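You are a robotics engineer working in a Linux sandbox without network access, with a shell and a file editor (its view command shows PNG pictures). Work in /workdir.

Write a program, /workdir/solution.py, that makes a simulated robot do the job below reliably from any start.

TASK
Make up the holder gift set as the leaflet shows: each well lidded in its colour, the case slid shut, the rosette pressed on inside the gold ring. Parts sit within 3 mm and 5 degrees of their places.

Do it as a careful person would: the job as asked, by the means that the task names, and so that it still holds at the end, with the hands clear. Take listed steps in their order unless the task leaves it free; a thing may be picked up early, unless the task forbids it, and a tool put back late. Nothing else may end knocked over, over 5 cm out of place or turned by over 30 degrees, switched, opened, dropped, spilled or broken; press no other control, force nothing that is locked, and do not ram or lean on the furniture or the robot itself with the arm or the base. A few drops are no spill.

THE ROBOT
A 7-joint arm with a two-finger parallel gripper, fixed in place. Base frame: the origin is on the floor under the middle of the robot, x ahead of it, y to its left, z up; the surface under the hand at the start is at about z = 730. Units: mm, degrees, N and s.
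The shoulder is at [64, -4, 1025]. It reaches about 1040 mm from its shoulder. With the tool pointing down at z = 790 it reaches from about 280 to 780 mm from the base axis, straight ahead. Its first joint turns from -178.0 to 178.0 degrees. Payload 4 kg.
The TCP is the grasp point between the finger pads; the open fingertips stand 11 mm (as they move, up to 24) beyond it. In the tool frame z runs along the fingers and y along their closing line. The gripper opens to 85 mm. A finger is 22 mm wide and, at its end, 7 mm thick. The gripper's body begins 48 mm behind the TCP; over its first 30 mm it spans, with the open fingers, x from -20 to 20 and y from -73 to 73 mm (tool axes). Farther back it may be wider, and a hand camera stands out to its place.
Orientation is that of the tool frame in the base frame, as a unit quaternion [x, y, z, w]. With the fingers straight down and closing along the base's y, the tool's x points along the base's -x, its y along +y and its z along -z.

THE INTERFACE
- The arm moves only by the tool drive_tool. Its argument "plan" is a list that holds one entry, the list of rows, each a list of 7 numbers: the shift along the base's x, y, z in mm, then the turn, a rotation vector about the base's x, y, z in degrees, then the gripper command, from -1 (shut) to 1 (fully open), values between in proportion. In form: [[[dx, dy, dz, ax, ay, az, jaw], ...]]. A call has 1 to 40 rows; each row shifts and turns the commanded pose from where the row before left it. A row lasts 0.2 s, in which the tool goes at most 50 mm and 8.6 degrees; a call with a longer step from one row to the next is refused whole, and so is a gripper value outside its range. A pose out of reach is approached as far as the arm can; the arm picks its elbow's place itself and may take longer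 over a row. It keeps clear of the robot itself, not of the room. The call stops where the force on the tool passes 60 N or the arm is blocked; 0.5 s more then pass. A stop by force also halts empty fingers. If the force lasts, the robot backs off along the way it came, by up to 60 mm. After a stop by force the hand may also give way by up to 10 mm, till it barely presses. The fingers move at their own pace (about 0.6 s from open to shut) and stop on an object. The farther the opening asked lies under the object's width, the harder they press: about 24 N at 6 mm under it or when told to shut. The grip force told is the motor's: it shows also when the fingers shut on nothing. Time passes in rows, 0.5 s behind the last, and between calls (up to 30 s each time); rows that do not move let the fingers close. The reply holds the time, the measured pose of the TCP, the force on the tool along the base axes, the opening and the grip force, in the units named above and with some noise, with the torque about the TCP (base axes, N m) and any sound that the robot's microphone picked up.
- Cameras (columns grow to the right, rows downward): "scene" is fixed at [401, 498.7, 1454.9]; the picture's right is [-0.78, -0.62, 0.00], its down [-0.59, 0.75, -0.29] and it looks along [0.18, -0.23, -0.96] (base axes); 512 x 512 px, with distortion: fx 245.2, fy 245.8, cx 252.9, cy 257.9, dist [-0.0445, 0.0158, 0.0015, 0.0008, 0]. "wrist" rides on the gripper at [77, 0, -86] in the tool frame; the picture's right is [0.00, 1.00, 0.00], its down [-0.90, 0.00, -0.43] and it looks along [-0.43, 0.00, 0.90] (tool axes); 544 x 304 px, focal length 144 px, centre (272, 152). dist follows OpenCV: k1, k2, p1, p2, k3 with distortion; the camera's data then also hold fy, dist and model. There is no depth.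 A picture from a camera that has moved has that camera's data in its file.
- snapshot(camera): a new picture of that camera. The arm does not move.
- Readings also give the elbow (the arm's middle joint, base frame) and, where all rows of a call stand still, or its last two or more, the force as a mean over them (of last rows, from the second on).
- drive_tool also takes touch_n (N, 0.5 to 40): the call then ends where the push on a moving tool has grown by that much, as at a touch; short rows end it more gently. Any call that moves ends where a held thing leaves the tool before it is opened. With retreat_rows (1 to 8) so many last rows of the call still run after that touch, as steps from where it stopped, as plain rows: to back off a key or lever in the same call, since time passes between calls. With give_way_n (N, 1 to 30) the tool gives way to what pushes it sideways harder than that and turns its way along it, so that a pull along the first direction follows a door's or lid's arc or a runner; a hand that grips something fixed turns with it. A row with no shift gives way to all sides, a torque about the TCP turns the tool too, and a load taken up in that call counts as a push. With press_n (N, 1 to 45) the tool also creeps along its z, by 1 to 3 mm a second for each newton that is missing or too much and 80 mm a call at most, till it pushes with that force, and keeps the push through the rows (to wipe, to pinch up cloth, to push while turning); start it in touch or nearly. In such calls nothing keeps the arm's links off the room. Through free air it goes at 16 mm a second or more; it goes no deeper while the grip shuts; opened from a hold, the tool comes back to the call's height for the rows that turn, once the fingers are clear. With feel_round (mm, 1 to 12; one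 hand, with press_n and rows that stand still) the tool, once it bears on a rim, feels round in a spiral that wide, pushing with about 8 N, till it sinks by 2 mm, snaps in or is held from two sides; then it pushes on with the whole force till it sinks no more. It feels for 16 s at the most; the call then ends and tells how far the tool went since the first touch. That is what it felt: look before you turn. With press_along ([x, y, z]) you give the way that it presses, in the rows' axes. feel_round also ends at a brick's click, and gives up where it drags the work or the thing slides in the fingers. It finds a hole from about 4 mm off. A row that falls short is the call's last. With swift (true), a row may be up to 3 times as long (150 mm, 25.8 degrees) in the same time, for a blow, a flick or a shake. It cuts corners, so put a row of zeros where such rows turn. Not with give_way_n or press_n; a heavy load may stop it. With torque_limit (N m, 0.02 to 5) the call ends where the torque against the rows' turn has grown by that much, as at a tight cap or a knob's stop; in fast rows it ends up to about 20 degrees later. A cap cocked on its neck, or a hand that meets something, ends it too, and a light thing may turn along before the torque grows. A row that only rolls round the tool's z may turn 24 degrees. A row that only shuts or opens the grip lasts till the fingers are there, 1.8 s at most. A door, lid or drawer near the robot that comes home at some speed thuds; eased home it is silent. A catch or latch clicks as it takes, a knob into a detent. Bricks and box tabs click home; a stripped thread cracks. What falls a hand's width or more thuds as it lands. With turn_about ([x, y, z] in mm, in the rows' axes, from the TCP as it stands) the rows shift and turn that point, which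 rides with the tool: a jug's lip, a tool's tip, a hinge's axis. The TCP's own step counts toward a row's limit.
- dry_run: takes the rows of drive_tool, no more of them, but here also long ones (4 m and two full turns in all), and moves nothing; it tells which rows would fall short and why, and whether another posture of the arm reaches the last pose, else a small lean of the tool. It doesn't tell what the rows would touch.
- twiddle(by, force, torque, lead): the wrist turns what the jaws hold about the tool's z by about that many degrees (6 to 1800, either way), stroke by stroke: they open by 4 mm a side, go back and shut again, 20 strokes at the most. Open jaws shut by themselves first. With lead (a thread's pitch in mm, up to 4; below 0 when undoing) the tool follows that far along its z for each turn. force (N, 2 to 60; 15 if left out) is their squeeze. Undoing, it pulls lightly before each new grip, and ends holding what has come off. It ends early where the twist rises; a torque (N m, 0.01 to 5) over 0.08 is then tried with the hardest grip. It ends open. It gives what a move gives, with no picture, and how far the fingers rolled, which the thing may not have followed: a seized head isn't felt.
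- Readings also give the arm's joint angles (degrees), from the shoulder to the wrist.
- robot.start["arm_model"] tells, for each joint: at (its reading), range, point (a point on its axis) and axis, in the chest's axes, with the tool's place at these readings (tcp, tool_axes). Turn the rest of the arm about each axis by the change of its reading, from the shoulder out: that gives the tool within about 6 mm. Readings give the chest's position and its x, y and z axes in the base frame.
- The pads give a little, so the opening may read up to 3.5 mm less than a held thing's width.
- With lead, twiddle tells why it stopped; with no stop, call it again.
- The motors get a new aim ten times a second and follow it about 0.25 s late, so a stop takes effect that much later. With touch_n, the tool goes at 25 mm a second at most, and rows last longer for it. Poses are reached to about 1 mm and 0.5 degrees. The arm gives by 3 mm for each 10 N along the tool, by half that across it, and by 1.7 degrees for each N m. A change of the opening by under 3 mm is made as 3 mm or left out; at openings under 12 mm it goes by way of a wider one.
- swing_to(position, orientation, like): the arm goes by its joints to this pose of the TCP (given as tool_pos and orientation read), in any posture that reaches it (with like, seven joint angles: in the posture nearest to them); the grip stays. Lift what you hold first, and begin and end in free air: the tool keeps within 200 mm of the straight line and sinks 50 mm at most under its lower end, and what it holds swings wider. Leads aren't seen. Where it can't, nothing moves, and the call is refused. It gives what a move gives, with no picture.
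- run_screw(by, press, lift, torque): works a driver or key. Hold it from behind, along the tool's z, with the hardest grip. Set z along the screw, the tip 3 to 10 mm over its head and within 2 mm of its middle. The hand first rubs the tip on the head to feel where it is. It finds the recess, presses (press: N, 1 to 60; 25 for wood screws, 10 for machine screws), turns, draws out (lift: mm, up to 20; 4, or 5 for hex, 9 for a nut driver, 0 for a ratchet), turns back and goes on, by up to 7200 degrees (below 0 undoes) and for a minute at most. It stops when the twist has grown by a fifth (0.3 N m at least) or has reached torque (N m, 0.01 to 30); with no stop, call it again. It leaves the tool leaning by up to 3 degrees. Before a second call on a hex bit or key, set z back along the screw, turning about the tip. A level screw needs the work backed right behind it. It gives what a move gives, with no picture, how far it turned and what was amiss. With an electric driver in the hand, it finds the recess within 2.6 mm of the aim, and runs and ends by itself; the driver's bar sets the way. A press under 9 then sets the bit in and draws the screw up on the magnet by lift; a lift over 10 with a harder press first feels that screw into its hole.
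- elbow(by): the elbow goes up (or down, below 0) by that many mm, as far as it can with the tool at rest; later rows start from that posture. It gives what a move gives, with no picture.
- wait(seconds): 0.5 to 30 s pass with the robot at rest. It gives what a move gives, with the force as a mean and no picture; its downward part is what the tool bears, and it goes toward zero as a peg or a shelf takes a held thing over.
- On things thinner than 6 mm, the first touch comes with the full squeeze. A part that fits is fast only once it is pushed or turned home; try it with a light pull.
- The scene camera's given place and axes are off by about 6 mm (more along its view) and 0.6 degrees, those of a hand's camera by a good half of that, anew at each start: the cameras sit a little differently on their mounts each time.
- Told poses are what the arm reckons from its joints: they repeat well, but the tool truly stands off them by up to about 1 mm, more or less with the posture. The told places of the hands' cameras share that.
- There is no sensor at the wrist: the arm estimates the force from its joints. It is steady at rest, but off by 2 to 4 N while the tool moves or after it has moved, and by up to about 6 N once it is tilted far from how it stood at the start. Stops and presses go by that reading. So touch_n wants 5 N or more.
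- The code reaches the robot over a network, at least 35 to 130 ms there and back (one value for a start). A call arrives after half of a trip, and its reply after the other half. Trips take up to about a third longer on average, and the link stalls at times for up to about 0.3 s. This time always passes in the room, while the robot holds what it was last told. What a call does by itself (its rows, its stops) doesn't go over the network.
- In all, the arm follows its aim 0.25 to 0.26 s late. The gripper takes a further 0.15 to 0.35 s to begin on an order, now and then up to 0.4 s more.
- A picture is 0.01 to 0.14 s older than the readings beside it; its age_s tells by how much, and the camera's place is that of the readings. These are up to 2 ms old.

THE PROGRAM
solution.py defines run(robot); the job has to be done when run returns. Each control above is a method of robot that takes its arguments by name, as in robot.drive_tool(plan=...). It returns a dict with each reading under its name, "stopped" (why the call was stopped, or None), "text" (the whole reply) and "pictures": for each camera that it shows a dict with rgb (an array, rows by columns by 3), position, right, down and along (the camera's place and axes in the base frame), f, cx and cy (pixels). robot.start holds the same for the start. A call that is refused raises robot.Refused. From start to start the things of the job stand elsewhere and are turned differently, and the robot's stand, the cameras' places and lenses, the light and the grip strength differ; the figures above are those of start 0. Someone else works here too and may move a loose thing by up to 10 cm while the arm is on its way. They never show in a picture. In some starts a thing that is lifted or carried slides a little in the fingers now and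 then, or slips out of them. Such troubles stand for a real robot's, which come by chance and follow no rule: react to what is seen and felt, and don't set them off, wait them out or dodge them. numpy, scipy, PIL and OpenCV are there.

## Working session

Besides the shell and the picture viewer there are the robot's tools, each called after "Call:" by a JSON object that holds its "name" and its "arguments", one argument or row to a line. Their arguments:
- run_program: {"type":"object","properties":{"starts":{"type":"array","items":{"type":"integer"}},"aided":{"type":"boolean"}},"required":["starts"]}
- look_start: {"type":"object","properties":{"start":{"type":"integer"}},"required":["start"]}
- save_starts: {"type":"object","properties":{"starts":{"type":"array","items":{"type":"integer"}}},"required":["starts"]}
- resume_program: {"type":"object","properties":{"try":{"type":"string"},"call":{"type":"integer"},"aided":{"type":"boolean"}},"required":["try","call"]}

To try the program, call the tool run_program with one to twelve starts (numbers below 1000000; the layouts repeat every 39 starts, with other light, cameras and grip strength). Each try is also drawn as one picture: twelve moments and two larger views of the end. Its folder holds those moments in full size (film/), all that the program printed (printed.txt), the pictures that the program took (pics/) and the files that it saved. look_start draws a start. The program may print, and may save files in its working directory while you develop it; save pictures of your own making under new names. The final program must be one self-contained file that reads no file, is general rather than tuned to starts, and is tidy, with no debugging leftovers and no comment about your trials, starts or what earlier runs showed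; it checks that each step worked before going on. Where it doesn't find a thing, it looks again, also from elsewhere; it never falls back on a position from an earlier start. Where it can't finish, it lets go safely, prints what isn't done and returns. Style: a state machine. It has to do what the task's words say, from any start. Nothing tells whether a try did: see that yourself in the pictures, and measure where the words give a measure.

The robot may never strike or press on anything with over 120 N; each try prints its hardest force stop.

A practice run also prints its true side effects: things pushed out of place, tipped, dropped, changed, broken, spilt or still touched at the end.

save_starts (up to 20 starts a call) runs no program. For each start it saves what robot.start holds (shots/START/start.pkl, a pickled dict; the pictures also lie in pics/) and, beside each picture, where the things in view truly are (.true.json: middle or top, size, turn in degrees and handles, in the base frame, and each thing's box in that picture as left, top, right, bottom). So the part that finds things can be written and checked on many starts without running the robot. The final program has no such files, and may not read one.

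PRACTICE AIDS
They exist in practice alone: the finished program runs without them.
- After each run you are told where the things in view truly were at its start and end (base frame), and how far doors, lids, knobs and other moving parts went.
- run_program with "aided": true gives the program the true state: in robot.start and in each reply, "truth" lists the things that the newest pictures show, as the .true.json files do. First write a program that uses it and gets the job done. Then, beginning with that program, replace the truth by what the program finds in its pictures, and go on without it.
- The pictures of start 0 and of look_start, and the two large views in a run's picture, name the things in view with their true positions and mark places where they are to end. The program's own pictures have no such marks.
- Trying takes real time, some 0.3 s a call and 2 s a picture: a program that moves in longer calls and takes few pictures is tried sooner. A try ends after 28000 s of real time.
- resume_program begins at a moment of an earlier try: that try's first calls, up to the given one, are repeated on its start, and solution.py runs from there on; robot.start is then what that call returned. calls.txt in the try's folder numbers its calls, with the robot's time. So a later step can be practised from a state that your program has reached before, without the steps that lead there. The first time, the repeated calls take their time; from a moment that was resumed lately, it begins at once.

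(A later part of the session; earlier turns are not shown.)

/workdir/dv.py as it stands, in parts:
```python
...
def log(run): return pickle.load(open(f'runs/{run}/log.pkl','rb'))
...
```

```bash
cd /workdir; cat dev.py; cat sm.py; cat tr.py; cat rp.py; cat dv.py; ls runs | tail -12; ls runs/051_start14
```

```text
# ---- dev wrapper
import pickle as _pk
np.set_printoptions(suppress=True,precision=1,linewidth=200)
class _Rec:
    def __init__(s, r): s.r=r; s.start=r.start; s.Refused=r.Refused; s.log=[('start',{},r.start)]
    def __getattr__(s, n):
        def f(**kw):
            out=getattr(s.r,n)(**kw); s.log.append((n,kw,out))
            if out.get('stopped') and 'changed by as much' not in out['stopped']: note('   STOP',out['stopped'][:110])
            for l in out['text'].split('\n'):
                if l.startswith('sound') or 'heard' in l: note('   SOUND',l[:100])
            return out
        return f
_notes=[]
def note(*a):
    _notes.append(f"[{len(REC.log)-1+_OFFSET}] "+' '.join(f'{x:.2f}' if isinstance(x,float) else str(x) for x in a))
def describe(pivot, old, new):
    rel = pivot.inverse() @ new @ old.inverse() @ pivot
    return rel.p, turn_of(rel.R)
def truth(thing):
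    key={'block':'block','cover':'sliding','rosette':'rosette','case':'case'}.get(thing.kind.name,'knobbed')
    mid={'block':(0,0,16.3),'cover':(4.6,0,5.5),'rosette':(0,0,10.5),'case':(0,0,36.5)}.get(thing.kind.name,(0,0,12.8))
    c=thing.pose(mid); ts=[t for t in (REC.log[-1][2].get('truth') or []) if key in t['name']]
    if not ts: return ()
    t=min(ts,key=lambda t:np.linalg.norm(c-t['centre']))
    return 'ERR',turn(Z*45)@(c-t['centre']),'yaw %.1f'%wrap(thing.pose.yaw-t['yaw'],thing.kind.period or 1e-9),'tilt',t['tilt']
import io,base64,zlib,traceback
_G=globals(); _states={}; _OFFSET=0
_KINDS={k.name:k for k in [CASE,BLOCK,COVER,ROSETTE,LEAFLET,EDGE,*LIDS.values()]}
class _P(_pk.Pickler):
    def persistent_id(s,o):
        if isinstance(o,Kind): return 'K'+o.name
        if o is REC: return 'R'
        if isinstance(o,type) and _G.get(o.__name__) is o: return 'C'+o.__name__
class _U(_pk.Unpickler):
    def persistent_load(s,i): return _KINDS[i[1:]] if i[0]=='K' else REC if i=='R' else _G[i[1:]]
def checkpoint(job,state):
    note('==',state.__name__)
    f=io.BytesIO(); _P(f).dump({k:v for k,v in job.__dict__.items() if not callable(v)}); _states.setdefault(len(REC.log)-1+_OFFSET,[]).append((state.__name__,zlib.compress(f.getvalue())))
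RESUME=None
def restore():
    job=Job(REC); job.__dict__.update(_U(io.BytesIO(zlib.decompress(base64.b64decode(RESUME[1])))).load()); return job
def main(robot):
    job=Job(robot)
    if RESUME:
        job=restore(); job.find_case=getattr(job,RESUME[0])
    job.run()
def run(robot):
    global REC,_OFFSET
    REC=_Rec(robot)
    if RESUME: _OFFSET=RESUME[2]
    try: main(REC)
    finally:
        _pk.dump(REC.log,open('log.pkl','wb')); _pk.dump(_states,open('states.pkl','wb')); open('notes.txt','w').write('\n'.join(_notes)+'\n')
def ring_truth():
    t={x['name']:np.array(x['centre']) for x in REC.log[-1][2].get('truth') or []}
    if 'stick-on rosette' not in t or 'sliding fretwork lid' not in t: return ()
    return 'TRUE',(turn(Z*45)@(t['stick-on rosette']-t['sliding fretwork lid']))[:2]+(4.6,0)
import sys,glob,re,pickle,numpy as np
def vecs(l): return [np.array(v.split(),float) for v in re.findall(r'\[\s*(-?[\d.]+(?:\s+-?[\d.]+){2})\s*\]',l)]
for d in sorted(glob.glob(f'runs/{sys.argv[1]}*'),key=lambda d:int(d.split('start')[1])):
    lines=open(d+'/notes.txt').read().split('\n')
    states=[l.split()[-1] for l in lines if '== ' in l]
    print('#',d[5:],{s:states.count(s) for s in dict.fromkeys(states) if s in('hunt','recover','rest','mend','herd','nudge','right') or (s,states.count(s)) not in [('find_case',1),('calibrate',1),('survey',2),('grasp',10),('carry',10),('seat',9),('inspect',9),('insert',1),('slide',1),('shut',1),('pinch',1),('stick',1),('press',1),('check_top',3),('finish',1)] and s not in('choose','approach')}, open(d+'/printed.txt').read().replace('\n','; '))
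    for l in lines:
        v=vecs(l); show=False
        if re.search(r'STOP|LOST|lies|FELT|SOUND|entered False|!',l) and 'it sank' not in l: show=True
        elif re.search(r'\]   held ',l):
            sc=float(re.search(r' (\d\.\d\d) ',l)[1]); show=np.abs(v[0]).max()>2.5 or np.abs(v[1]).max()>2.5 or sc<0.35 or (len(v)>2 and np.abs(v[2]).max()>3)
        elif re.search(r'\]   (ring|pushed) ',l): show=' ring ' in l or np.abs(v[0]).max()>2.5
        elif ' result ' in l and len(v)>=2 and 'place' not in l: show=np.abs(v[0]).max()>2.3 or np.abs(v[1]).max()>3 or float(re.search(r' (\d\.\d\d) ',l)[1])<0.7
        elif ' grip ' in l: w=float(l.split()[2]); show=not(abs(w-45)<1 or abs(w-14.2)<1 or abs(w-11.8)<1)
        elif ' seen ' in l and len(v)>1: show=np.abs(v[1]).max()>3
        elif ' down ' in l: show=np.abs(v[0]).max()>2
        elif '] case [' in l: show=len(v)>0 and np.abs(v[-1]).max()>1.7
        if show: print('   ',re.sub(r'\s+',' ',l)[:150].replace('; the commanded pose is now the measured one',''))
    L=pickle.load(open(d+'/log.pkl','rb')); T=np.array([[1,-1],[1,1]])/2**.5
    for n,k,o in L[::-1]:
        t={x['name']:np.array(x['centre']) for x in o.get('truth') or []}
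        if 'stick-on rosette' in t and 'sliding fretwork lid' in t and 'presentation case' in t:
            print('    END rosette-ring',(T@(t['stick-on rosette']-t['sliding fretwork lid'])[:2]+(4.6,0)).round(1),'cover-case',(T@(t['sliding fretwork lid']-t['presentation case'])[:2]-(4.6,0)).round(1)); break
import sys
from dv import *
from sol import *
np.set_printoptions(suppress=True,precision=1,linewidth=200)
def show(run,a,b,key):
    L=log(run)
    c=[t for n,k,o in L for t in (o.get('truth') or []) if 'case' in t['name']][0]
    I=flat(*c['centre'][:2],730,-45).inverse()
    p=np.zeros(3)
    for i in range(a,min(b+1,len(L))):
        n,k,o=L[i]
        s=f'{i} {n[:5]} '
        if 'tool_pos' in o:
            p=I(o['tool_pos']); s+=f"{p} op {o['gripper_width']} g {o['grasp_force']} F {I.R@o['wrist_force']} {(o['stopped'] or '')[:45]} n={len(k['plan'][0]) if 'plan' in k else ''}"
        ts=[t for t in (o.get('truth') or []) if key in t['name']]
        if ts:
            t=min(ts,key=lambda t:np.linalg.norm(I(t['centre'])-p)); s+=f" | {I(t['centre'])} yaw {t['yaw']+45:.0f} tilt {t['tilt']} {t['foot_top_z']}"
        print(s)
if __name__=='__main__': show(sys.argv[1],int(sys.argv[2]),int(sys.argv[3]),sys.argv[4])
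from sol import *
from dv import *
import re
np.set_printoptions(suppress=True,precision=2,linewidth=160)
def views(run):
    txt=open(f'runs/{run}/notes.txt').read()
    m=re.search(r'case \[(.*?)\] (\S+) \S+ \[(.*?)\]',txt)
    eye=Eye(); L=log(run); out={}; op=85
    for i,(n,k,o) in enumerate(L):
        if 'gripper_width' in o: op=o['gripper_width']
        if n=='snapshot':
            if eye.grey is None: eye.grey=View(o['pictures']['wrist'],eye,op).grey; eye.mount=np.array(m[3].split(','),float)
            v=View(o['pictures']['wrist'],eye,op); v.truth=o.get('truth'); v.rgb=o['pictures']['wrist']['rgb']; v.opening=op; out[i]=v
    return out,Thing(CASE,flat(*map(float,m[1].split(',')),float(m[2])))
def draw(v,things,sc=2,crop=None,mask=False,allpts=False):
    im=np.clip(v.image*130,0,255)
    if mask: im[v.clear==0]+=(0,0,50)
    im=cv2.resize(np.clip(im,0,255).astype(np.uint8),None,fx=sc,fy=sc,interpolation=cv2.INTER_CUBIC)
    for t in things:
        P=t.pose(t.kind.outline.point); ok=v.sees(P,t.solids)|allpts
        for q in v.project(P[ok]):
            if np.abs(q).max()<3000: cv2.circle(im,tuple(((q+.5)*sc-.5).round().astype(int)),0 if sc<3 else 1,(0,255,255),-1)
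    if crop is not None:
        c=((v.project(crop[0]) if len(crop[0])==3 else np.array(crop[0]))*sc).astype(int); w,h=crop[1:]
        a=int(np.clip(c[0]-w//2,0,im.shape[1]-w));b=int(np.clip(c[1]-h//2,0,im.shape[0]-h)); im=im[b:b+h,a:a+w]
    return np.ascontiguousarray(im)
def ortho(v,pose,xr,yr,res,grid=5,gain=170):
    xs=np.arange(xr[0],xr[1],res); ys=np.arange(yr[1],yr[0],-res)
    P=pose(np.stack([*np.meshgrid(xs,ys),np.zeros((len(ys),len(xs)))],-1))
    im=(255*np.clip(v.sample(v.project(P))*gain/255,0,1)**.7).astype(np.uint8)
    if grid:
        for x in np.arange(np.ceil(xr[0]/grid)*grid,xr[1],grid):
            for y in np.arange(np.ceil(yr[0]/grid)*grid,yr[1],grid):
                cv2.circle(im,(int(round((x-xr[0])/res)),int(round((yr[1]-y)/res))),1,(0,0,255) if (x%10 or y%10) else (0,255,255),-1)
    return im
import pickle,cv2,numpy as np,glob,json
def log(run): return pickle.load(open(f'runs/{run}/log.pkl','rb'))
def pics(run): return [o['pictures']['wrist'] for n,k,o in log(run) if n=='snapshot']
def grid(ims,cols,out='view/v.png',sc=1,label=True):
    ims=[cv2.resize(i,None,fx=sc,fy=sc,interpolation=cv2.INTER_CUBIC if sc>1 else cv2.INTER_AREA) for i in ims]
    h=max(i.shape[0] for i in ims);w=max(i.shape[1] for i in ims)
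    ims=[np.pad(i,((0,h-i.shape[0]),(0,w-i.shape[1]),(0,0))) for i in ims]
    if label:
        for k,i in enumerate(ims): cv2.putText(i,str(label[k] if label is not True else k),(3,16),0,.55,(0,255,255),2)
    while len(ims)%cols: ims.append(ims[0]*0)
    cv2.imwrite(out,np.vstack([np.hstack(ims[i:i+cols]) for i in range(0,len(ims),cols)])[...,::-1])
047_start6
048_start6
049_start1
050_start1
051_start10
051_start11
051_start12
051_start14
051_start15
051_start16
051_start18
051_start9
calls.txt
film
film.png
log.pkl
notes.txt
pics
printed.txt
solution.py
states.pkl
```

```bash
cd /workdir; grep -n "== herd" runs/051_start14/notes.txt | head -3; awk '/== herd/{f=1} f' runs/051_start14/notes.txt | grep -v "== choose" | cut -c1-170 | head -150
```

```text
186:[215] == herd
193:[222] == herd
200:[229] == herd
[215] == herd
[217]   seen rosette 0.73897123 [-312.4 -183.     0. ] ERR [-0.1  0.4  0.5] yaw -3.0 tilt 0
[217]   edge 1.00 [ 0.  -0.4  0. ] [ 0.  0. -0.]
[217]   inset 93.43
[217]   push [ 51.8 -47.2   0. ] tip 0.00
[220]   pushed [-0.6  0.4 -0.4] [-0.1 -0.7  0.9]
[222] == herd
[224]   seen rosette 0.80823946 [-272.8 -220.2    0. ] ERR [-0.3 -1.6  0.5] yaw 4.3 tilt 0
[224]   edge 1.00 [0.  0.2 0. ] [0. 0. 0.]
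[224]   inset 56.13
[224]   push [  0.  -60.1   0. ] tip 0.00
[227]   pushed [-0.8  4.3  1.4] [0.5 4.2 0.7]
[229] == herd
[231]   seen rosette 0.8761561 [-273.2 -259.9    0. ] ERR [ 0.5 -1.8  0.5] yaw 13.7 tilt 0
[231]   edge 1.00 [0.  0.1 0. ] [ 0.   0.  -0.1]
[231]   inset 16.26
[231]   push [ -0.  -20.3   0. ] tip 0.00
[234]   pushed [-0.7  4.1  1.7] [0.5 4.2 0.9]
[236] == herd
[238]   seen rosette 0.86919117 [-273.7 -259.9    0. ] ERR [-0.  -1.7  0.5] yaw 13.7 tilt 0
[238]   edge 1.00 [-0.   0.3  0. ] [0.  0.  0.1]
[238]   inset 16.05
[238]   push [ -0.  -20.1   0. ] tip 0.00
[241]   pushed [-0.1  4.2  0.9] [0.3 4.2 0.4]
[243] == herd
[245]   seen rosette 0.87157077 [-273.5 -259.7    0. ] ERR [ 0.2 -1.5  0.5] yaw 13.7 tilt 0
[245]   edge 1.00 [0.  0.1 0. ] [ 0.  0. -0.]
[245]   inset 16.16
[245]   push [ -0.  -20.2   0. ] tip 0.00
[248]   pushed [-0.3  4.1  0.9] [0.9 2.8 0.9]
[250] == herd
[252]   seen rosette 0.8594682 [-273.5 -259.2    0. ] ERR [ 0.2 -1.   0.5] yaw 13.7 tilt 0
[252]   edge 1.00 [0.  0.1 0. ] [0.  0.  0.1]
[252]   inset 16.60
[252]   push [  0.  -20.6   0. ] tip 0.00
[255]   pushed [-0.7  3.8  1.1] [1.3 3.4 0.3]
[257] == herd
[259]   seen rosette 0.8820138 [-273.3 -259.5    0. ] ERR [ 0.4 -1.3  0.5] yaw 13.7 tilt 0
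[259]   edge 1.00 [ 0.  -0.1  0. ] [ 0.   0.  -0.1]
[259]   inset 16.38
[259]   push [ -0.  -20.4   0. ] tip 0.00
[262]   pushed [-0.5  3.8  1.3] [2.5 3.8 1.2]
[264] == herd
[266]   seen rosette 0.8963398 [-273.3 -259.5    0. ] ERR [ 0.4 -1.3  0.5] yaw 13.7 tilt 0
[266]   edge 1.00 [ 0.  -0.4 -0. ] [0. 0. 0.]
[266]   inset 16.76
[266]   push [ -0.  -20.8   0. ] tip 0.00
[269]   pushed [-0.5 -0.1 -0.3] [ 1.6 -0.7 -1.4]
[271] == herd
[273]   seen rosette 0.8691103 [-273.5 -265.4    0. ] ERR [ 0.1 -1.6  0.5] yaw 12.7 tilt 0
[273]   edge 1.00 [-0.   0.3  0. ] [0. 0. 0.]
[273]   inset 10.50
[273] == pinch
[277]   squeeze 44.50 45.00 0.00
[278]   squeeze 41.30 41.50 0.00
[279]    STOP stopped in row 4: the held thing left the tool; the commanded pose is now the measured one
[279]   squeeze 38.10 38.40 0.20
[280]   squeeze 34.90 35.30 0.00
[282] == herd
[284]   seen rosette 0.95546955 [-273.1 -266.3    0. ] ERR [ 0.6 -1.   0.5] yaw 11.7 tilt 5
[284]   edge 1.00 [ 0.  -0.2  0. ] [ 0.   0.  -0.1]
[284]   inset 9.82
[284] == pinch
[288]   squeeze 44.50 44.30 0.10
[289]   squeeze 41.30 41.20 0.00
[290]   squeeze 38.10 38.40 0.00
[291]   squeeze 34.90 35.30 0.10
[293] == herd
[295]   seen rosette 0.9520388 [-273.1 -266.4    0. ] ERR [ 0.6 -1.1  0.5] yaw 11.7 tilt 5
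[295]   edge 1.00 [-0.  0. -0.] [ 0.  0. -0.]
[295]   inset 9.73
[295] == pinch
[299]   squeeze 44.50 44.30 0.00
[300]   squeeze 41.30 41.20 0.00
[301]   squeeze 38.10 38.40 0.10
[302]   squeeze 34.90 35.30 0.10
[304] == herd
[306]   seen rosette 0.9625211 [-273.6 -268.2    0. ] ERR [ 0.  -1.6  0.5] yaw 11.7 tilt 5
[306]   edge 1.00 [0. 0. 0.] [0. 0. 0.]
[306]   inset 7.85
[306] == pinch
[310]   squeeze 44.50 44.30 0.00
[311]   squeeze 41.30 41.50 0.10
[312]   squeeze 38.10 38.40 0.00
[313]   squeeze 34.90 35.60 0.10
[315] == herd
[317]   seen rosette 0.959337 [-273.2 -270.4    0. ] ERR [ 0.4 -2.4  0.5] yaw 11.7 tilt 5
[317]   edge 1.00 [ 0.  -0.1  0. ] [0.  0.  0.2]
[317]   inset 5.80
[317] == pinch
[321]   squeeze 44.50 44.30 0.00
[322]   squeeze 41.30 41.50 0.00
[323]   squeeze 38.10 38.40 0.00
[324]   squeeze 34.90 35.60 0.60
[326] == herd
[328]   seen rosette 0.9556916 [-272.9 -269.6    0. ] ERR [ 0.7 -1.6  0.5] yaw 11.7 tilt 4
[328]   edge 1.00 [-0.   0.2  0. ] [ 0.  0. -0.]
[328]   inset 6.42
[328] == pinch
[332]   squeeze 44.50 45.00 0.00
[333]   squeeze 41.30 41.50 0.10
[334]   squeeze 38.10 37.50 0.00
[335]   squeeze 34.90 34.70 0.20
[337] == herd
[339]   seen rosette 0.9601085 [-273.1 -270.4    0. ] ERR [ 0.5 -2.3  0.5] yaw 11.7 tilt 4
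[339]   edge 1.00 [ 0. -0. -0.] [ 0.  0. -0.]
[339]   inset 5.70
[339] == pinch
[343]   squeeze 44.50 45.00 0.10
[344]   squeeze 41.30 40.90 0.10
[345]   squeeze 38.10 38.10 0.10
[346]   squeeze 34.90 35.30 0.50
[348] == herd
[350]   seen rosette 0.95981824 [-273.5 -270.6    0. ] ERR [ 0.1 -2.5  0.5] yaw 11.7 tilt 4
[350]   edge 1.00 [ 0.  -0.3  0. ] [ 0.   0.  -0.1]
[350]   inset 5.83
[350] == pinch
[354]   squeeze 44.50 44.30 0.10
[355]   squeeze 41.30 41.20 0.00
[356]   squeeze 38.10 38.40 0.10
[357]   squeeze 34.90 35.30 0.00
[359] == herd
[361]   seen rosette 0.96645415 [-273.  -272.1    0. ] ERR [-0.1 -1.9  0.5] yaw 10.7 tilt 5
[361]   edge 1.00 [-0.   0.3  0. ] [0.  0.  0.1]
[361]   inset 4.00
[361] == pinch
[365]   squeeze 44.50 44.30 0.00
[366]   squeeze 41.30 41.20 0.10
[367]   squeeze 38.10 38.40 0.10
[368]   squeeze 34.90 35.30 0.00
[370] == herd
[372]   seen rosette 0.9612332 [-273.5 -274.2    0. ] ERR [-0.6 -2.6  0.5] yaw 10.7 tilt 5
[372]   edge 1.00 [-0.   0.2  0. ] [0.  0.  0.1]
[372]   inset 1.77
[372] == pinch
[376]   squeeze 44.50 44.30 0.10
[377]   squeeze 41.30 41.20 0.00
[378]   squeeze 38.10 38.40 0.00
[379]   squeeze 34.90 35.30 0.00
[381] == herd
[383]   seen rosette 0.9626575 [-273.1 -277.     0. ] ERR [-0.2 -2.5  0.5] yaw 10.7 tilt 5
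[383]   edge 1.00 [ 0.  -0.3  0. ] [ 0.   0.  -0.1]
[383]   inset -0.72
[383] == pinch
[387]   squeeze 44.50 44.30 0.10
[388]   squeeze 41.30 41.20 0.00
[389]   squeeze 38.10 38.40 0.00
[390]   squeeze 34.90 35.30 0.00
[392] == finish
```

```bash
cd /workdir; python3 tr.py 051_start14 222 292 rosette; python3 - <<'E'
from dv import *
L=log('051_start14')
for i in (227,234,269,279,280): print(i,L[i][1].keys(),{k:v for k,v in L[i][1].items() if k!='plan'},L[i][2]['text'][:600],'\n')
print([t for t in L[231][2]['truth'] if 'rosette' in t['name']])
print([t for t in L[284][2]['truth'] if 'rosette' in t['name']])
E
```

```text
222 drive [-298.8 -193.3   56.5] op 11.5 g 0.0 F [ 1.  -2.   1.1]  n=6 | [-272.9 -216.4   10. ] yaw -86 tilt 0 [730.0, 751.0]
223 drive [-274.1 -244.1  102.2] op 60.5 g 0.1 F [ 0.5 -2.5 -0.1]  n=12 | [-272.9 -216.4   10. ] yaw -86 tilt 0 [730.0, 751.0]
224 snaps  | [-272.9 -216.4   10. ] yaw -86 tilt 0 [730.0, 751.0]
225 drive [-273.4 -172.5   59. ] op 11.5 g 0.0 F [ 0.7 -0.4 -0.1]  n=7 | [-272.9 -216.4   10. ] yaw -86 tilt 0 [730.0, 751.0]
226 drive [-272.8 -172.3   26.7] op 11.5 g 0.0 F [ 1.3 -1.1  0.9]  n=9 | [-272.9 -216.4   10. ] yaw -86 tilt 0 [730.0, 751.0]
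227 drive [-274.1 -227.8   28.2] op 11.5 g 0.5 F [0.6 4.2 0.7]  n=11 | [-274.4 -256.    10. ] yaw -87 tilt 0 [730.0, 751.0]
228 drive [-273.9 -226.7   27.3] op 11.5 g 0.5 F [ 0.1 -0.3  1.5]  n=1 | [-274.4 -256.    10. ] yaw -87 tilt 0 [730.0, 751.0]
229 drive [-274.  -226.5   57.3] op 11.5 g 0.1 F [ 0.7 -1.4 -0.4]  n=6 | [-274.4 -256.    10. ] yaw -87 tilt 0 [730.0, 751.0]
230 drive [-273.9 -245.1  101.5] op 60.1 g 0.1 F [ 0.2 -2.1  0.2]  n=4 | [-274.4 -256.    10. ] yaw -87 tilt 0 [730.0, 751.0]
231 snaps  | [-274.4 -256.    10. ] yaw -87 tilt 0 [730.0, 751.0]
232 drive [-273.7 -211.7   58.4] op 12.1 g 0.0 F [-0.6 -2.1  0.5]  n=3 | [-274.4 -256.    10. ] yaw -87 tilt 0 [730.0, 751.0]
233 drive [-273.2 -212.3   26.5] op 12.1 g 0.1 F [-0.4 -1.1  0.3]  n=9 | [-274.4 -256.    10. ] yaw -87 tilt 0 [730.0, 751.0]
234 drive [-274.4 -227.9   28.5] op 12.4 g 1.3 F [0.5 4.2 0.9]  n=6 | [-274.4 -256.    10. ] yaw -87 tilt 0 [730.0, 751.0]
235 drive [-273.8 -226.7   27. ] op 12.4 g 0.4 F [-1.1 -0.4  1.2]  n=1 | [-274.4 -256.    10. ] yaw -87 tilt 0 [730.0, 751.0]
236 drive [-274.4 -226.9   57.6] op 12.1 g 0.0 F [ 0.7 -1.4 -1. ]  n=6 | [-274.4 -256.    10. ] yaw -87 tilt 0 [730.0, 751.0]
237 drive [-275.3 -244.8  102.1] op 60.8 g 0.0 F [ 1.1 -1.2  1. ]  n=4 | [-274.4 -256.    10. ] yaw -87 tilt 0 [730.0, 751.0]
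238 snaps  | [-274.4 -256.    10. ] yaw -87 tilt 0 [730.0, 751.0]
239 drive [-274.1 -211.9   58.9] op 12.4 g 0.1 F [ 1.8 -2.1  0.7]  n=3 | [-274.4 -256.    10. ] yaw -87 tilt 0 [730.0, 751.0]
240 drive [-273.3 -211.5   26.3] op 12.4 g 0.2 F [ 0.4 -2.4  1.7]  n=9 | [-274.4 -256.    10. ] yaw -87 tilt 0 [730.0, 751.0]
241 drive [-274.4 -227.5   27.7] op 12.4 g 0.9 F [0.3 4.2 0.4]  n=7 | [-274.4 -256.    10. ] yaw -87 tilt 0 [730.0, 751.0]
242 drive [-274.5 -226.7   27. ] op 12.4 g 0.0 F [-1.1 -0.5  1.1]  n=1 | [-274.4 -256.    10. ] yaw -87 tilt 0 [730.0, 751.0]
243 drive [-274.4 -226.9   56.5] op 12.4 g 0.0 F [ 1.2 -2.5 -0.2]  n=6 | [-274.4 -256.    10. ] yaw -87 tilt 0 [730.0, 751.0]
244 drive [-274.6 -245.6  101.5] op 60.1 g 0.0 F [ 1.5 -0.9  0. ]  n=4 | [-274.4 -256.    10. ] yaw -87 tilt 0 [730.0, 751.0]
245 snaps  | [-274.4 -256.    10. ] yaw -87 tilt 0 [730.0, 751.0]
246 drive [-273.4 -211.    58.7] op 12.4 g 0.1 F [-0.4 -1.1  0.2]  n=3 | [-274.4 -256.    10. ] yaw -87 tilt 0 [730.0, 751.0]
247 drive [-273.4 -211.4   25.9] op 12.4 g 0.1 F [ 0.4 -1.6 -0.2]  n=9 | [-274.4 -256.    10. ] yaw -87 tilt 0 [730.0, 751.0]
248 drive [-274.4 -227.5   27.7] op 12.4 g 1.0 F [0.9 2.8 0.9]  n=7 | [-274.4 -256.    10. ] yaw -87 tilt 0 [730.0, 751.0]
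249 drive [-274.2 -226.4   26.4] op 12.4 g 0.7 F [ 0.6 -1.3  2.9]  n=1 | [-274.4 -256.    10. ] yaw -87 tilt 0 [730.0, 751.0]
250 drive [-274.1 -227.2   56.4] op 12.4 g 0.1 F [ 0.2 -3.9  0.3]  n=6 | [-274.4 -256.    10. ] yaw -87 tilt 0 [730.0, 751.0]
251 drive [-273.7 -244.6  102. ] op 60.1 g 0.0 F [ 0.4 -3.  -0.2]  n=4 | [-274.4 -256.    10. ] yaw -87 tilt 0 [730.0, 751.0]
252 snaps  | [-274.4 -256.    10. ] yaw -87 tilt 0 [730.0, 751.0]
253 drive [-274.4 -211.4   59.1] op 11.5 g 0.0 F [ 2.2 -1.5  0.2]  n=3 | [-274.4 -256.    10. ] yaw -87 tilt 0 [730.0, 751.0]
254 drive [-273.7 -211.3   26. ] op 11.5 g 0.0 F [ 0.1 -1.1  1.6]  n=9 | [-274.4 -256.    10. ] yaw -87 tilt 0 [730.0, 751.0]
255 drive [-274.7 -227.8   27.9] op 12.1 g 1.3 F [1.3 3.4 0.3]  n=6 | [-274.4 -256.    10. ] yaw -87 tilt 0 [730.0, 751.0]
256 drive [-274.2 -226.6   26.5] op 12.1 g 1.2 F [-0.5 -0.9  1.6]  n=1 | [-274.4 -256.    10. ] yaw -87 tilt 0 [730.0, 751.0]
257 drive [-274.3 -226.5   56.2] op 11.5 g 0.0 F [ 1.8 -1.5  0. ]  n=6 | [-274.4 -256.    10. ] yaw -87 tilt 0 [730.0, 751.0]
258 drive [-274.3 -244.9  101.9] op 60.5 g 0.0 F [ 1.3 -1.5 -0.8]  n=4 | [-274.4 -256.    10. ] yaw -87 tilt 0 [730.0, 751.0]
259 snaps  | [-274.4 -256.    10. ] yaw -87 tilt 0 [730.0, 751.0]
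260 drive [-273.4 -211.3   58.2] op 11.5 g 0.1 F [ 1.3 -0.2  1.6]  n=3 | [-274.4 -256.    10. ] yaw -87 tilt 0 [730.0, 751.0]
261 drive [-273.7 -211.3   26.5] op 11.5 g 0.1 F [ 0.6 -1.7  0.6]  n=9 | [-274.4 -256.    10. ] yaw -87 tilt 0 [730.0, 751.0]
262 drive [-274.3 -227.9   28.1] op 12.1 g 1.1 F [2.5 3.7 1.2]  n=7 | [-274.4 -256.    10. ] yaw -87 tilt 0 [730.0, 751.0]
263 drive [-273.9 -226.7   27.7] op 11.5 g 0.1 F [ 1.3 -1.7  1.1]  n=1 | [-274.4 -256.    10. ] yaw -87 tilt 0 [730.0, 751.0]
264 drive [-274.3 -226.3   57.1] op 11.5 g 0.0 F [ 0.3 -2.8  0.1]  n=6 | [-274.4 -256.    10. ] yaw -87 tilt 0 [730.0, 751.0]
265 drive [-274.6 -244.9  101.5] op 60.1 g 0.2 F [ 1.  -1.   0.3]  n=4 | [-274.4 -256.    10. ] yaw -87 tilt 0 [730.0, 751.0]
266 snaps  | [-274.4 -256.    10. ] yaw -87 tilt 0 [730.0, 751.0]
267 drive [-273.9 -211.6   58.6] op 12.1 g 0.1 F [ 0.9 -1.8  1.1]  n=3 | [-274.4 -256.    10. ] yaw -87 tilt 0 [730.0, 751.0]
268 drive [-273.3 -211.8   27. ] op 12.1 g 0.0 F [ 0.9 -1.8  1. ]  n=9 | [-274.4 -256.    10. ] yaw -87 tilt 0 [730.0, 751.0]
269 drive [-274.3 -232.1   26.5] op 12.1 g 0.1 F [ 1.6 -0.7 -1.4]  n=6 | [-274.4 -261.6   10. ] yaw -86 tilt 0 [730.0, 751.0]
270 drive [-273.3 -227.5   26.5] op 12.1 g 0.0 F [ 1.8 -0.6 -0.5]  n=1 | [-274.4 -261.6   10. ] yaw -86 tilt 0 [730.0, 751.0]
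271 drive [-273.9 -227.1   56.5] op 12.1 g 0.1 F [ 1.5 -2.5  0.1]  n=6 | [-274.4 -261.6   10. ] yaw -86 tilt 0 [730.0, 751.0]
272 drive [-274.1 -244.9  102.6] op 60.8 g 0.2 F [ 1.5 -3.3  0. ]  n=4 | [-274.4 -261.6   10. ] yaw -86 tilt 0 [730.0, 751.0]
273 snaps  | [-274.4 -261.6   10. ] yaw -86 tilt 0 [730.0, 751.0]
274 drive [-274.2 -282.    58.2] op 52.7 g 0.0 F [ 2.1 -1.2  0.5]  n=17 | [-274.4 -261.6   10. ] yaw -86 tilt 0 [730.0, 751.0]
275 drive [-274.2 -280.3   52.2] op 52.7 g 0.0 F [ 2.2 -0.8 -0.8]  n=2 | [-274.4 -261.6   10. ] yaw -86 tilt 0 [730.0, 751.0]
276 drive [-274.7 -270.6   23.4] op 52.7 g 0.1 F [ 0.8 -2.3  0.7]  n=10 | [-274.4 -261.6   10. ] yaw -86 tilt 0 [730.0, 751.0]
277 drive [-274.6 -270.7   23.4] op 45.0 g 0.0 F [ 0.9 -2.2  0.7]  n=4 | [-274.4 -261.6   10. ] yaw -86 tilt 0 [730.0, 751.0]
278 drive [-274.6 -270.7   23.4] op 41.5 g 0.0 F [ 0.8 -2.2  0.6]  n=4 | [-274.4 -263.    10. ] yaw -86 tilt 0 [730.0, 751.0]
279 drive [-274.6 -270.5   23.1] op 38.4 g 0.2 F [ 0.2 -2.3  0.9] stopped in row 4: the held thing left the too n=4 | [-274.4 -263.    10. ] yaw -85 tilt 5 [728.0, 753.0]
280 drive [-274.7 -270.5   23.1] op 35.3 g 0.0 F [ 0.3 -2.3  0.9]  n=4 | [-274.4 -263.    10. ] yaw -85 tilt 5 [728.0, 753.0]
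281 drive [-274.7 -270.5   23.1] op 52.4 g 0.1 F [ 0.3 -2.3  1. ]  n=4 | [-274.4 -263.    10. ] yaw -85 tilt 5 [728.0, 753.0]
282 drive [-274.5 -283.5   61.6] op 52.4 g 0.1 F [ 1.6 -2.8  0.6]  n=8 | [-274.4 -263.    10. ] yaw -85 tilt 5 [728.0, 753.0]
283 drive [-273.6 -244.9  102.5] op 60.5 g 0.1 F [ 0.9 -1.1 -0.4]  n=19 | [-274.4 -263.    10. ] yaw -85 tilt 5 [728.0, 753.0]
284 snaps  | [-274.4 -263.    10. ] yaw -85 tilt 5 [728.0, 753.0]
285 drive [-273.4 -282.7   58.2] op 52.4 g 0.1 F [ 1.3 -2.1  0.2]  n=17 | [-274.4 -263.    10. ] yaw -85 tilt 5 [728.0, 753.0]
286 drive [-273.4 -280.4   51.9] op 52.4 g 0.1 F [-0.3 -2.5  0.4]  n=2 | [-274.4 -263.    10. ] yaw -85 tilt 5 [728.0, 753.0]
287 drive [-273.2 -271.2   23.6] op 52.4 g 0.1 F [ 1.4 -1.4  1.7]  n=10 | [-274.4 -263.    10. ] yaw -85 tilt 5 [728.0, 753.0]
288 drive [-273.3 -271.3   23.6] op 44.3 g 0.1 F [ 1.5 -1.3  1.7]  n=4 | [-274.4 -263.    10. ] yaw -85 tilt 5 [728.0, 753.0]
289 drive [-273.3 -271.3   23.6] op 41.2 g 0.0 F [ 1.5 -1.3  1.7]  n=4 | [-274.4 -263.    10. ] yaw -85 tilt 5 [728.0, 753.0]
290 drive [-273.3 -271.3   23.6] op 38.4 g 0.0 F [ 1.5 -1.3  1.7]  n=4 | [-274.4 -263.    10. ] yaw -85 tilt 5 [728.0, 753.0]
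291 drive [-273.3 -271.3   23.6] op 35.3 g 0.1 F [ 1.4 -1.3  1.6]  n=4 | [-274.4 -263.    10. ] yaw -85 tilt 5 [728.0, 753.0]
292 drive [-273.3 -271.3   23.6] op 52.4 g 0.0 F [ 1.5 -1.3  1.7]  n=4 | [-274.4 -263.    10. ] yaw -85 tilt 5 [728.0, 753.0]
227 dict_keys(['plan', 'touch_n']) {'touch_n': 15.0} t: 397.4
tool_pos: [276.1, 352.7, 758.2]
orientation: [0.925, 0.379, 0.006, -0.004]
wrist_force: [3.4, 2.6, 0.7]
moment: [0.36, -0.1, -0.08]
gripper_width: 11.5
grasp_force: 0.5
joint angles: [53.3, 40.1, -7.1, 113.5, 10.4, 26.2, -23.5]
elbow: [226.1, 213.2, 1347.0]
joints allow a turn about the tool's z of: [220.0, -250.0]
chest position: [0.0, 0.1, 1024.6]
chest axes: [[1.0, 0.0, -0.0001], [0.0, 1.0, -0.0001], [0.0001, 0.0001, 1.0]] 

234 dict_keys(['plan', 'touch_n']) {'touch_n': 15.0} t: 407.4
tool_pos: [275.8, 352.9, 758.5]
orientation: [0.925, 0.379, 0.004, -0.002]
wrist_force: [3.3, 2.6, 0.9]
moment: [0.26, 0.09, 0.04]
gripper_width: 12.4
grasp_force: 1.3
joint angles: [53.6, 40.2, -7.0, 113.2, 10.4, 26.8, -23.6]
elbow: [225.0, 214.9, 1347.0]
joints allow a turn about the tool's z of: [220.0, -250.0]
chest position: [0.0, 0.1, 1024.6]
chest axes: [[1.0, 0.0, -0.0001], [0.0, 1.0, -0.0001], [0.0001, 0.0001, 1.0]] 

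269 dict_keys(['plan', 'touch_n']) {'touch_n': 15.0} t: 457.2
tool_pos: [272.9, 349.8, 756.5]
orientation: [0.925, 0.379, -0.002, 0.001]
wrist_force: [0.6, -1.6, -1.4]
moment: [0.25, 0.16, -0.02]
gripper_width: 12.1
grasp_force: 0.1
joint angles: [53.6, 40.4, -6.8, 113.4, 9.7, 27.0, -22.9]
elbow: [225.8, 215.9, 1346.1]
joints allow a turn about the tool's z of: [220.0, -250.0]
chest position: [-0.1, 0.0, 1024.6]
chest axes: [[1.0, 0.0, 0.0], [0.0, 1.0, 0.0], [0.0, 0.0, 1.0]] 

279 dict_keys(['plan']) {} t: 474.0
tool_pos: [245.5, 322.9, 753.1]
orientation: [0.912, -0.38, 0.06, -0.144]
wrist_force: [-1.5, -1.8, 0.9]
mean force: [-1.16, -2.18, 1.57]
moment: [0.25, 0.11, -0.05]
gripper_width: 38.4
grasp_force: 0.2
joint angles: [65.4, 37.0, 0.5, 137.9, -26.2, -13.2, -83.8]
elbow: [170.1, 228.1, 1361.0]
joints allow a turn about the tool's z of: [140.0, -340.0]
chest position: [-0.1, 0.0, 1024.6]
chest axes: [[1.0, 0.0, 0.0], [0.0, 1.0, 0.0], [0.0, 0.0, 1.0]]
stopped in row 4: the held thing left the tool; the commanded pose is now the measured one 

280 dict_keys(['plan']) {} t: 475.4
tool_pos: [245.5, 323.0, 753.1]
orientation: [0.912, -0.38, 0.06, -0.144]
wrist_force: [-1.4, -1.8, 0.9]
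mean force: [-1.46, -1.76, 0.96]
moment: [0.25, 0.08, -0.06]
gripper_width: 35.3
grasp_force: 0.0
joint angles: [65.4, 37.0, 0.5, 137.9, -26.2, -13.2, -83.8]
elbow: [170.1, 228.1, 1361.0]
joints allow a turn about the tool's z of: [140.0, -340.0]
chest position: [-0.1, 0.0, 1024.6]
chest axes: [[1.0, 0.0, 0.0], [0.0, 1.0, 0.0], [0.0, 0.0, 1.0]] 

[{'name': 'stick-on rosette', 'centre': [256.0, 333.0, 740.0], 'size': [44.0, 44.0, 21.0], 'yaw': -132.0, 'tilt': 0, 'foot_top_z': [730.0, 751.0]}]
[{'name': 'stick-on rosette', 'centre': [251.0, 328.0, 740.0], 'size': [44.0, 44.0, 21.0], 'yaw': -130.0, 'tilt': 5, 'foot_top_z': [728.0, 753.0]}]
```

```bash
cd /workdir; awk '/== herd/{f=1} f' runs/051_start15/notes.txt | grep -v "== choose" | cut -c1-170 | head -70; python3 tr.py 051_start15 244 300 rosette
```

```text
[247] == herd
[249]   seen rosette 0.84934163 [-309.    10.5    0. ] ERR [-0.5  2.   0.5] yaw -18.7 tilt 0
[249]   inset 283.45
[249]   push [  -0. -196.    0.] tip 0.00
[252]   pushed [-0.   0.3 -0.1] [ 0.2  0.8 -0.3]
[254] == herd
[256]   seen rosette 0.87049425 [-309.9 -166.1    0. ] ERR [-0.9  1.6  0.5] yaw -10.7 tilt 0
[256]   edge 1.00 [ 0. -2.  0.] [0. 0. 0.]
[256]   inset 108.89
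[256]   push [-49.8 -64.6   0. ] tip 0.00
[259]   pushed [-0.2 -0.2  0.1] [-0.6  1.   0.1]
[261] == herd
[263]   seen rosette 0.77135307 [-350.6 -218.3    0. ] ERR [-1.4 -0.4  0.5] yaw -5.0 tilt 0
[263]   edge 1.00 [ 0.  -0.4  0. ] [ 0.   0.  -0.1]
[263]   inset 57.03
[263]   push [ -0.1 -61.    0. ] tip 0.00
[266]   pushed [-0.4  0.5  0.6] [-0.1  0.4 -0.2]
[268] == herd
[270]   seen rosette 0.8672161 [-350.8 -261.     0. ] ERR [-0.2  0.7  0.5] yaw 6.3 tilt 0
[270]   edge 1.00 [0.  0.1 0. ] [0. 0. 0.]
[270]   inset 14.15
[270] == pinch
[274]   squeeze 44.50 44.90 0.00
[275]   squeeze 41.30 41.50 0.10
[276]    STOP stopped in row 4: the held thing left the tool; the commanded pose is now the measured one
[276]   squeeze 38.10 37.90 0.70
[277]   squeeze 34.90 36.70 4.50
[277] == stick
[281]   over 0.88 [ 0.1 -0.1 -0. ] [ 0.   0.1 -0.1] ERR [-0.4  0.9  0.4] yaw -2.7 tilt 7
[283]   touch [0.3 0.4 0. ] [ 0.5 -0.1 -0.3]
[285] == check_top
[287]   case 0.60 [-0.7  0.2  0.2] [ 0.   0.  -0.1]
[287]   result 0.78 [-0.8 -0.9  0.4] [-0. -0. -0.] ERR [-0.3  1.   0.2] yaw -0.1 tilt 0
[287]   density 0.75
[287]   ring [0.5 1.7 0. ] False ERR [0.6 2.  1.2] yaw 19.9 tilt 1 TRUE [-0.3  0.7]
[287] == press
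[290]   pressed [ 1.2  0.3 -2. ] [-2.2 -2.8 17.5]
[292] == check_top
[294]   case 0.59 [-0.6  0.2 -0.1] [ 0.   0.  -0.1]
[294]   result 0.77 [-0.8 -0.4  0.4] [-0. -0. -0.] ERR [-0.1  0.2 -0.1] yaw -0.2 tilt 0
[294]   density 0.75
[294]   ring [0.6 1.6 0. ] True ERR [0.1 1.8 0.9] yaw 19.8 tilt 1 TRUE [ 0.4 -0. ]
[294] == finish
244 drive [108.3 -12.4  97.4] op 24.5 g 1.3 F [0.4 0.4 0.7]  n=1 | [-308.3    9.9   10. ] yaw -63 tilt 0 [730.0, 751.0]
245 drive [108.3 -11.7 127.5] op 24.0 g 0.1 F [-1.2 -1.3 -1.1]  n=6 | [-308.3    9.9   10. ] yaw -63 tilt 0 [730.0, 751.0]
246 drive [ -0.4 -75.9 122.4] op 60.0 g 0.1 F [0.3 0.8 0.4]  n=9 | [-308.3    9.9   10. ] yaw -63 tilt 0 [730.0, 751.0]
247 snaps  | [-308.3    9.9   10. ] yaw -63 tilt 0 [730.0, 751.0]
248 drive [-308.9  -63.1  101.8] op 60.0 g 0.0 F [0.3 1.1 0.6]  n=12 | [-308.3    9.9   10. ] yaw -63 tilt 0 [730.0, 751.0]
249 snaps  | [-308.3    9.9   10. ] yaw -63 tilt 0 [730.0, 751.0]
250 drive [-309.    58.5   58.5] op 11.5 g 0.0 F [-0.3  0.6  0.9]  n=9 | [-308.3    9.9   10. ] yaw -63 tilt 0 [730.0, 751.0]
251 drive [-308.7   57.9   26.1] op 11.5 g 0.0 F [-0.3  0.4  0.7]  n=9 | [-308.3    9.9   10. ] yaw -63 tilt 0 [730.0, 751.0]
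252 drive [-309.  -137.7   26.7] op 11.5 g 0.1 F [ 0.2  0.8 -0.3]  n=33 | [-309.  -166.2   10. ] yaw -46 tilt 0 [730.0, 751.0]
253 drive [-308.3 -133.1   26.9] op 11.5 g 0.0 F [-0.4 -0.3  0.2]  n=1 | [-309.  -166.2   10. ] yaw -46 tilt 0 [730.0, 751.0]
254 drive [-308.9 -132.2   56.8] op 11.5 g 0.0 F [ 0.1  0.2 -0.4]  n=6 | [-309.  -166.2   10. ] yaw -46 tilt 0 [730.0, 751.0]
255 drive [-309.6 -244.7  102.1] op 60.5 g 0.0 F [0.3 1.6 0.8]  n=9 | [-309.  -166.2   10. ] yaw -46 tilt 0 [730.0, 751.0]
256 snaps  | [-309.  -166.2   10. ] yaw -46 tilt 0 [730.0, 751.0]
257 drive [-281.6 -128.3   58.1] op 12.0 g 0.1 F [-0.   1.4  1.4]  n=10 | [-309.  -166.2   10. ] yaw -46 tilt 0 [730.0, 751.0]
258 drive [-281.6 -128.    26.9] op 12.0 g 0.1 F [-0.2  1.1 -0.3]  n=9 | [-309.  -166.2   10. ] yaw -46 tilt 0 [730.0, 751.0]
259 drive [-331.8 -193.    26.9] op 12.0 g 0.1 F [-0.6  1.   0.1]  n=14 | [-349.3 -216.4   10. ] yaw -40 tilt 0 [730.0, 751.0]
260 drive [-329.  -188.7   27.2] op 12.0 g 0.0 F [-0.7  0.8  0. ]  n=1 | [-349.3 -216.4   10. ] yaw -40 tilt 0 [730.0, 751.0]
261 drive [-328.8 -188.7   57.5] op 12.0 g 0.1 F [-0.2  0.8 -0.1]  n=6 | [-349.3 -216.4   10. ] yaw -40 tilt 0 [730.0, 751.0]
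262 drive [-351.4 -245.9  102.4] op 60.5 g 0.0 F [0.5 1.9 0.8]  n=11 | [-349.3 -216.4   10. ] yaw -40 tilt 0 [730.0, 751.0]
263 snaps  | [-349.3 -216.4   10. ] yaw -40 tilt 0 [730.0, 751.0]
264 drive [-350.9 -170.6   58.3] op 12.0 g 0.0 F [-0.1  0.4  0.8]  n=7 | [-349.3 -216.4   10. ] yaw -40 tilt 0 [730.0, 751.0]
265 drive [-351.  -170.7   27.5] op 12.0 g 0.1 F [-0.8  0.6  0.8]  n=9 | [-349.3 -216.4   10. ] yaw -40 tilt 0 [730.0, 751.0]
266 drive [-351.1 -231.4   27.4] op 12.0 g 0.0 F [-0.1  0.4 -0.2]  n=11 | [-350.7 -260.2   10. ] yaw -43 tilt 0 [730.0, 751.0]
267 drive [-350.6 -226.6   27.1] op 12.0 g 0.1 F [-0.1  0.4 -0.1]  n=1 | [-350.7 -260.2   10. ] yaw -43 tilt 0 [730.0, 751.0]
268 drive [-350.4 -226.8   57.1] op 12.0 g 0.1 F [ 0.5  1.2 -0.5]  n=6 | [-350.7 -260.2   10. ] yaw -43 tilt 0 [730.0, 751.0]
269 drive [-351.1 -245.4  102.9] op 60.7 g 0.1 F [-0.9  1.5  1.1]  n=4 | [-350.7 -260.2   10. ] yaw -43 tilt 0 [730.0, 751.0]
270 snaps  | [-350.7 -260.2   10. ] yaw -43 tilt 0 [730.0, 751.0]
271 drive [-351.3 -279.3   58.3] op 52.8 g 0.0 F [-0.7 -0.1  0.4]  n=17 | [-350.7 -260.2   10. ] yaw -43 tilt 0 [730.0, 751.0]
272 drive [-350.7 -276.7   52.2] op 52.8 g 0.0 F [-0.6  0.4  1. ]  n=2 | [-350.7 -260.2   10. ] yaw -43 tilt 0 [730.0, 751.0]
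273 drive [-351.9 -267.4   23.6] op 52.8 g 0.1 F [-1.  -1.1  0.6]  n=10 | [-350.7 -260.2   10. ] yaw -43 tilt 0 [730.0, 751.0]
274 drive [-351.7 -267.3   23.6] op 44.9 g 0.0 F [-1.  -1.   0.6]  n=4 | [-350.7 -260.2   10. ] yaw -43 tilt 0 [730.0, 751.0]
275 drive [-351.7 -267.3   23.6] op 41.5 g 0.1 F [-0.9 -1.1  0.5]  n=4 | [-351.4 -259.5   10. ] yaw -43 tilt 0 [730.0, 751.0]
276 drive [-351.7 -267.3   23.9] op 37.9 g 0.7 F [-0.9 -1.1  1.1] stopped in row 4: the held thing left the too n=4 | [-350.7 -258.8   10. ] yaw -43 tilt 1 [729.0, 751.0]
277 drive [-351.6 -267.4   24.2] op 36.7 g 4.5 F [-1.  -1.1  1.7]  n=4 | [-350.7 -258.8   11. ] yaw -43 tilt 1 [730.0, 751.0]
278 drive [-351.8 -267.8   38.4] op 36.7 g 4.2 F [-0.   0.4  0.5]  n=2 | [-351.4 -259.5   24. ] yaw -43 tilt 1 [744.0, 765.0]
279 drive [-351.  -217.4   38.1] op 36.7 g 4.8 F [-1.4 -1.4  0.9]  n=6 | [-350.7 -209.3   24. ] yaw -43 tilt 1 [744.0, 765.0]
280 drive [ -2.7   7.1 115.2] op 36.7 g 4.8 F [ 0.1  0.5 -0.1]  n=31 | [ -0.7   0.7 100. ] yaw 160 tilt 7 [816.0, 845.0]
281 snaps  | [ -0.7   0.7 100. ] yaw 160 tilt 7 [816.0, 845.0]
282 drive [-3.   6.9 98.5] op 36.7 g 5.2 F [ 0.5  0.2 -0.8]  n=5 | [-0.7  0.7 84. ] yaw 160 tilt 7 [800.0, 828.0]
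283 drive [-2.8  6.5 95.1] op 36.7 g 4.5 F [ 0.4  0.3 -0.3]  n=5 | [-0.7  0.7 80. ] yaw 160 tilt 7 [796.0, 825.0]
284 drive [-2.8  6.5 95.1] op 48.0 g 0.1 F [ 0.5  0.2 -0.3]  n=4 | [-1.4  0.  76. ] yaw 160 tilt 1 [795.0, 817.0]
285 drive [ -3.1   6.5 123.2] op 48.0 g 0.0 F [ 0.4  0.5 -0.5]  n=6 | [-1.4  0.  76. ] yaw 160 tilt 1 [795.0, 817.0]
286 drive [  0.1 -75.4 122.3] op 60.0 g 0.0 F [-0.4  1.2  0.3]  n=14 | [-1.4  0.  76. ] yaw 160 tilt 1 [795.0, 817.0]
287 snaps  | [-1.4  0.  76. ] yaw 160 tilt 1 [795.0, 817.0]
288 drive [ -0.4   2.2 126.8] op 0.0 g 30.1 F [-0.2  0.5 -0.4]  n=7 | [-1.4  0.  76. ] yaw 160 tilt 1 [795.0, 817.0]
289 drive [ -0.6   2.1 114.4] op 0.0 g 30.3 F [-0.3  0.4  0.7]  n=5 | [-1.4  0.  76. ] yaw 160 tilt 1 [795.0, 817.0]
290 drive [ -0.1   3.  109.7] op 0.0 g 32.0 F [ 0.4 -3.5 17.5]  n=20 | [-0.7  0.7 76. ] yaw 160 tilt 1 [795.0, 817.0]
291 drive [ -0.6   2.2 123.1] op 0.0 g 30.4 F [-0.9  0.4  0.6]  n=6 | [-0.7  0.7 76. ] yaw 160 tilt 1 [795.0, 817.0]
292 drive [ -0.2   3.2 134.2] op 0.0 g 30.1 F [-0.1  0.7  0.4]  n=2 | [-0.7  0.7 76. ] yaw 160 tilt 1 [795.0, 817.0]
293 drive [ -0.1 -76.1 121.7] op 60.5 g 0.2 F [0.8 1.3 0.8]  n=6 | [-0.7  0.7 76. ] yaw 160 tilt 1 [795.0, 817.0]
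294 snaps  | [-0.7  0.7 76. ] yaw 160 tilt 1 [795.0, 817.0]
295 drive [  0.1 -75.5 220. ] op 60.5 g 0.1 F [ 0.7 -0.1  0.7]  n=7 | [-0.7  0.7 76. ] yaw 160 tilt 1 [795.0, 817.0]
```

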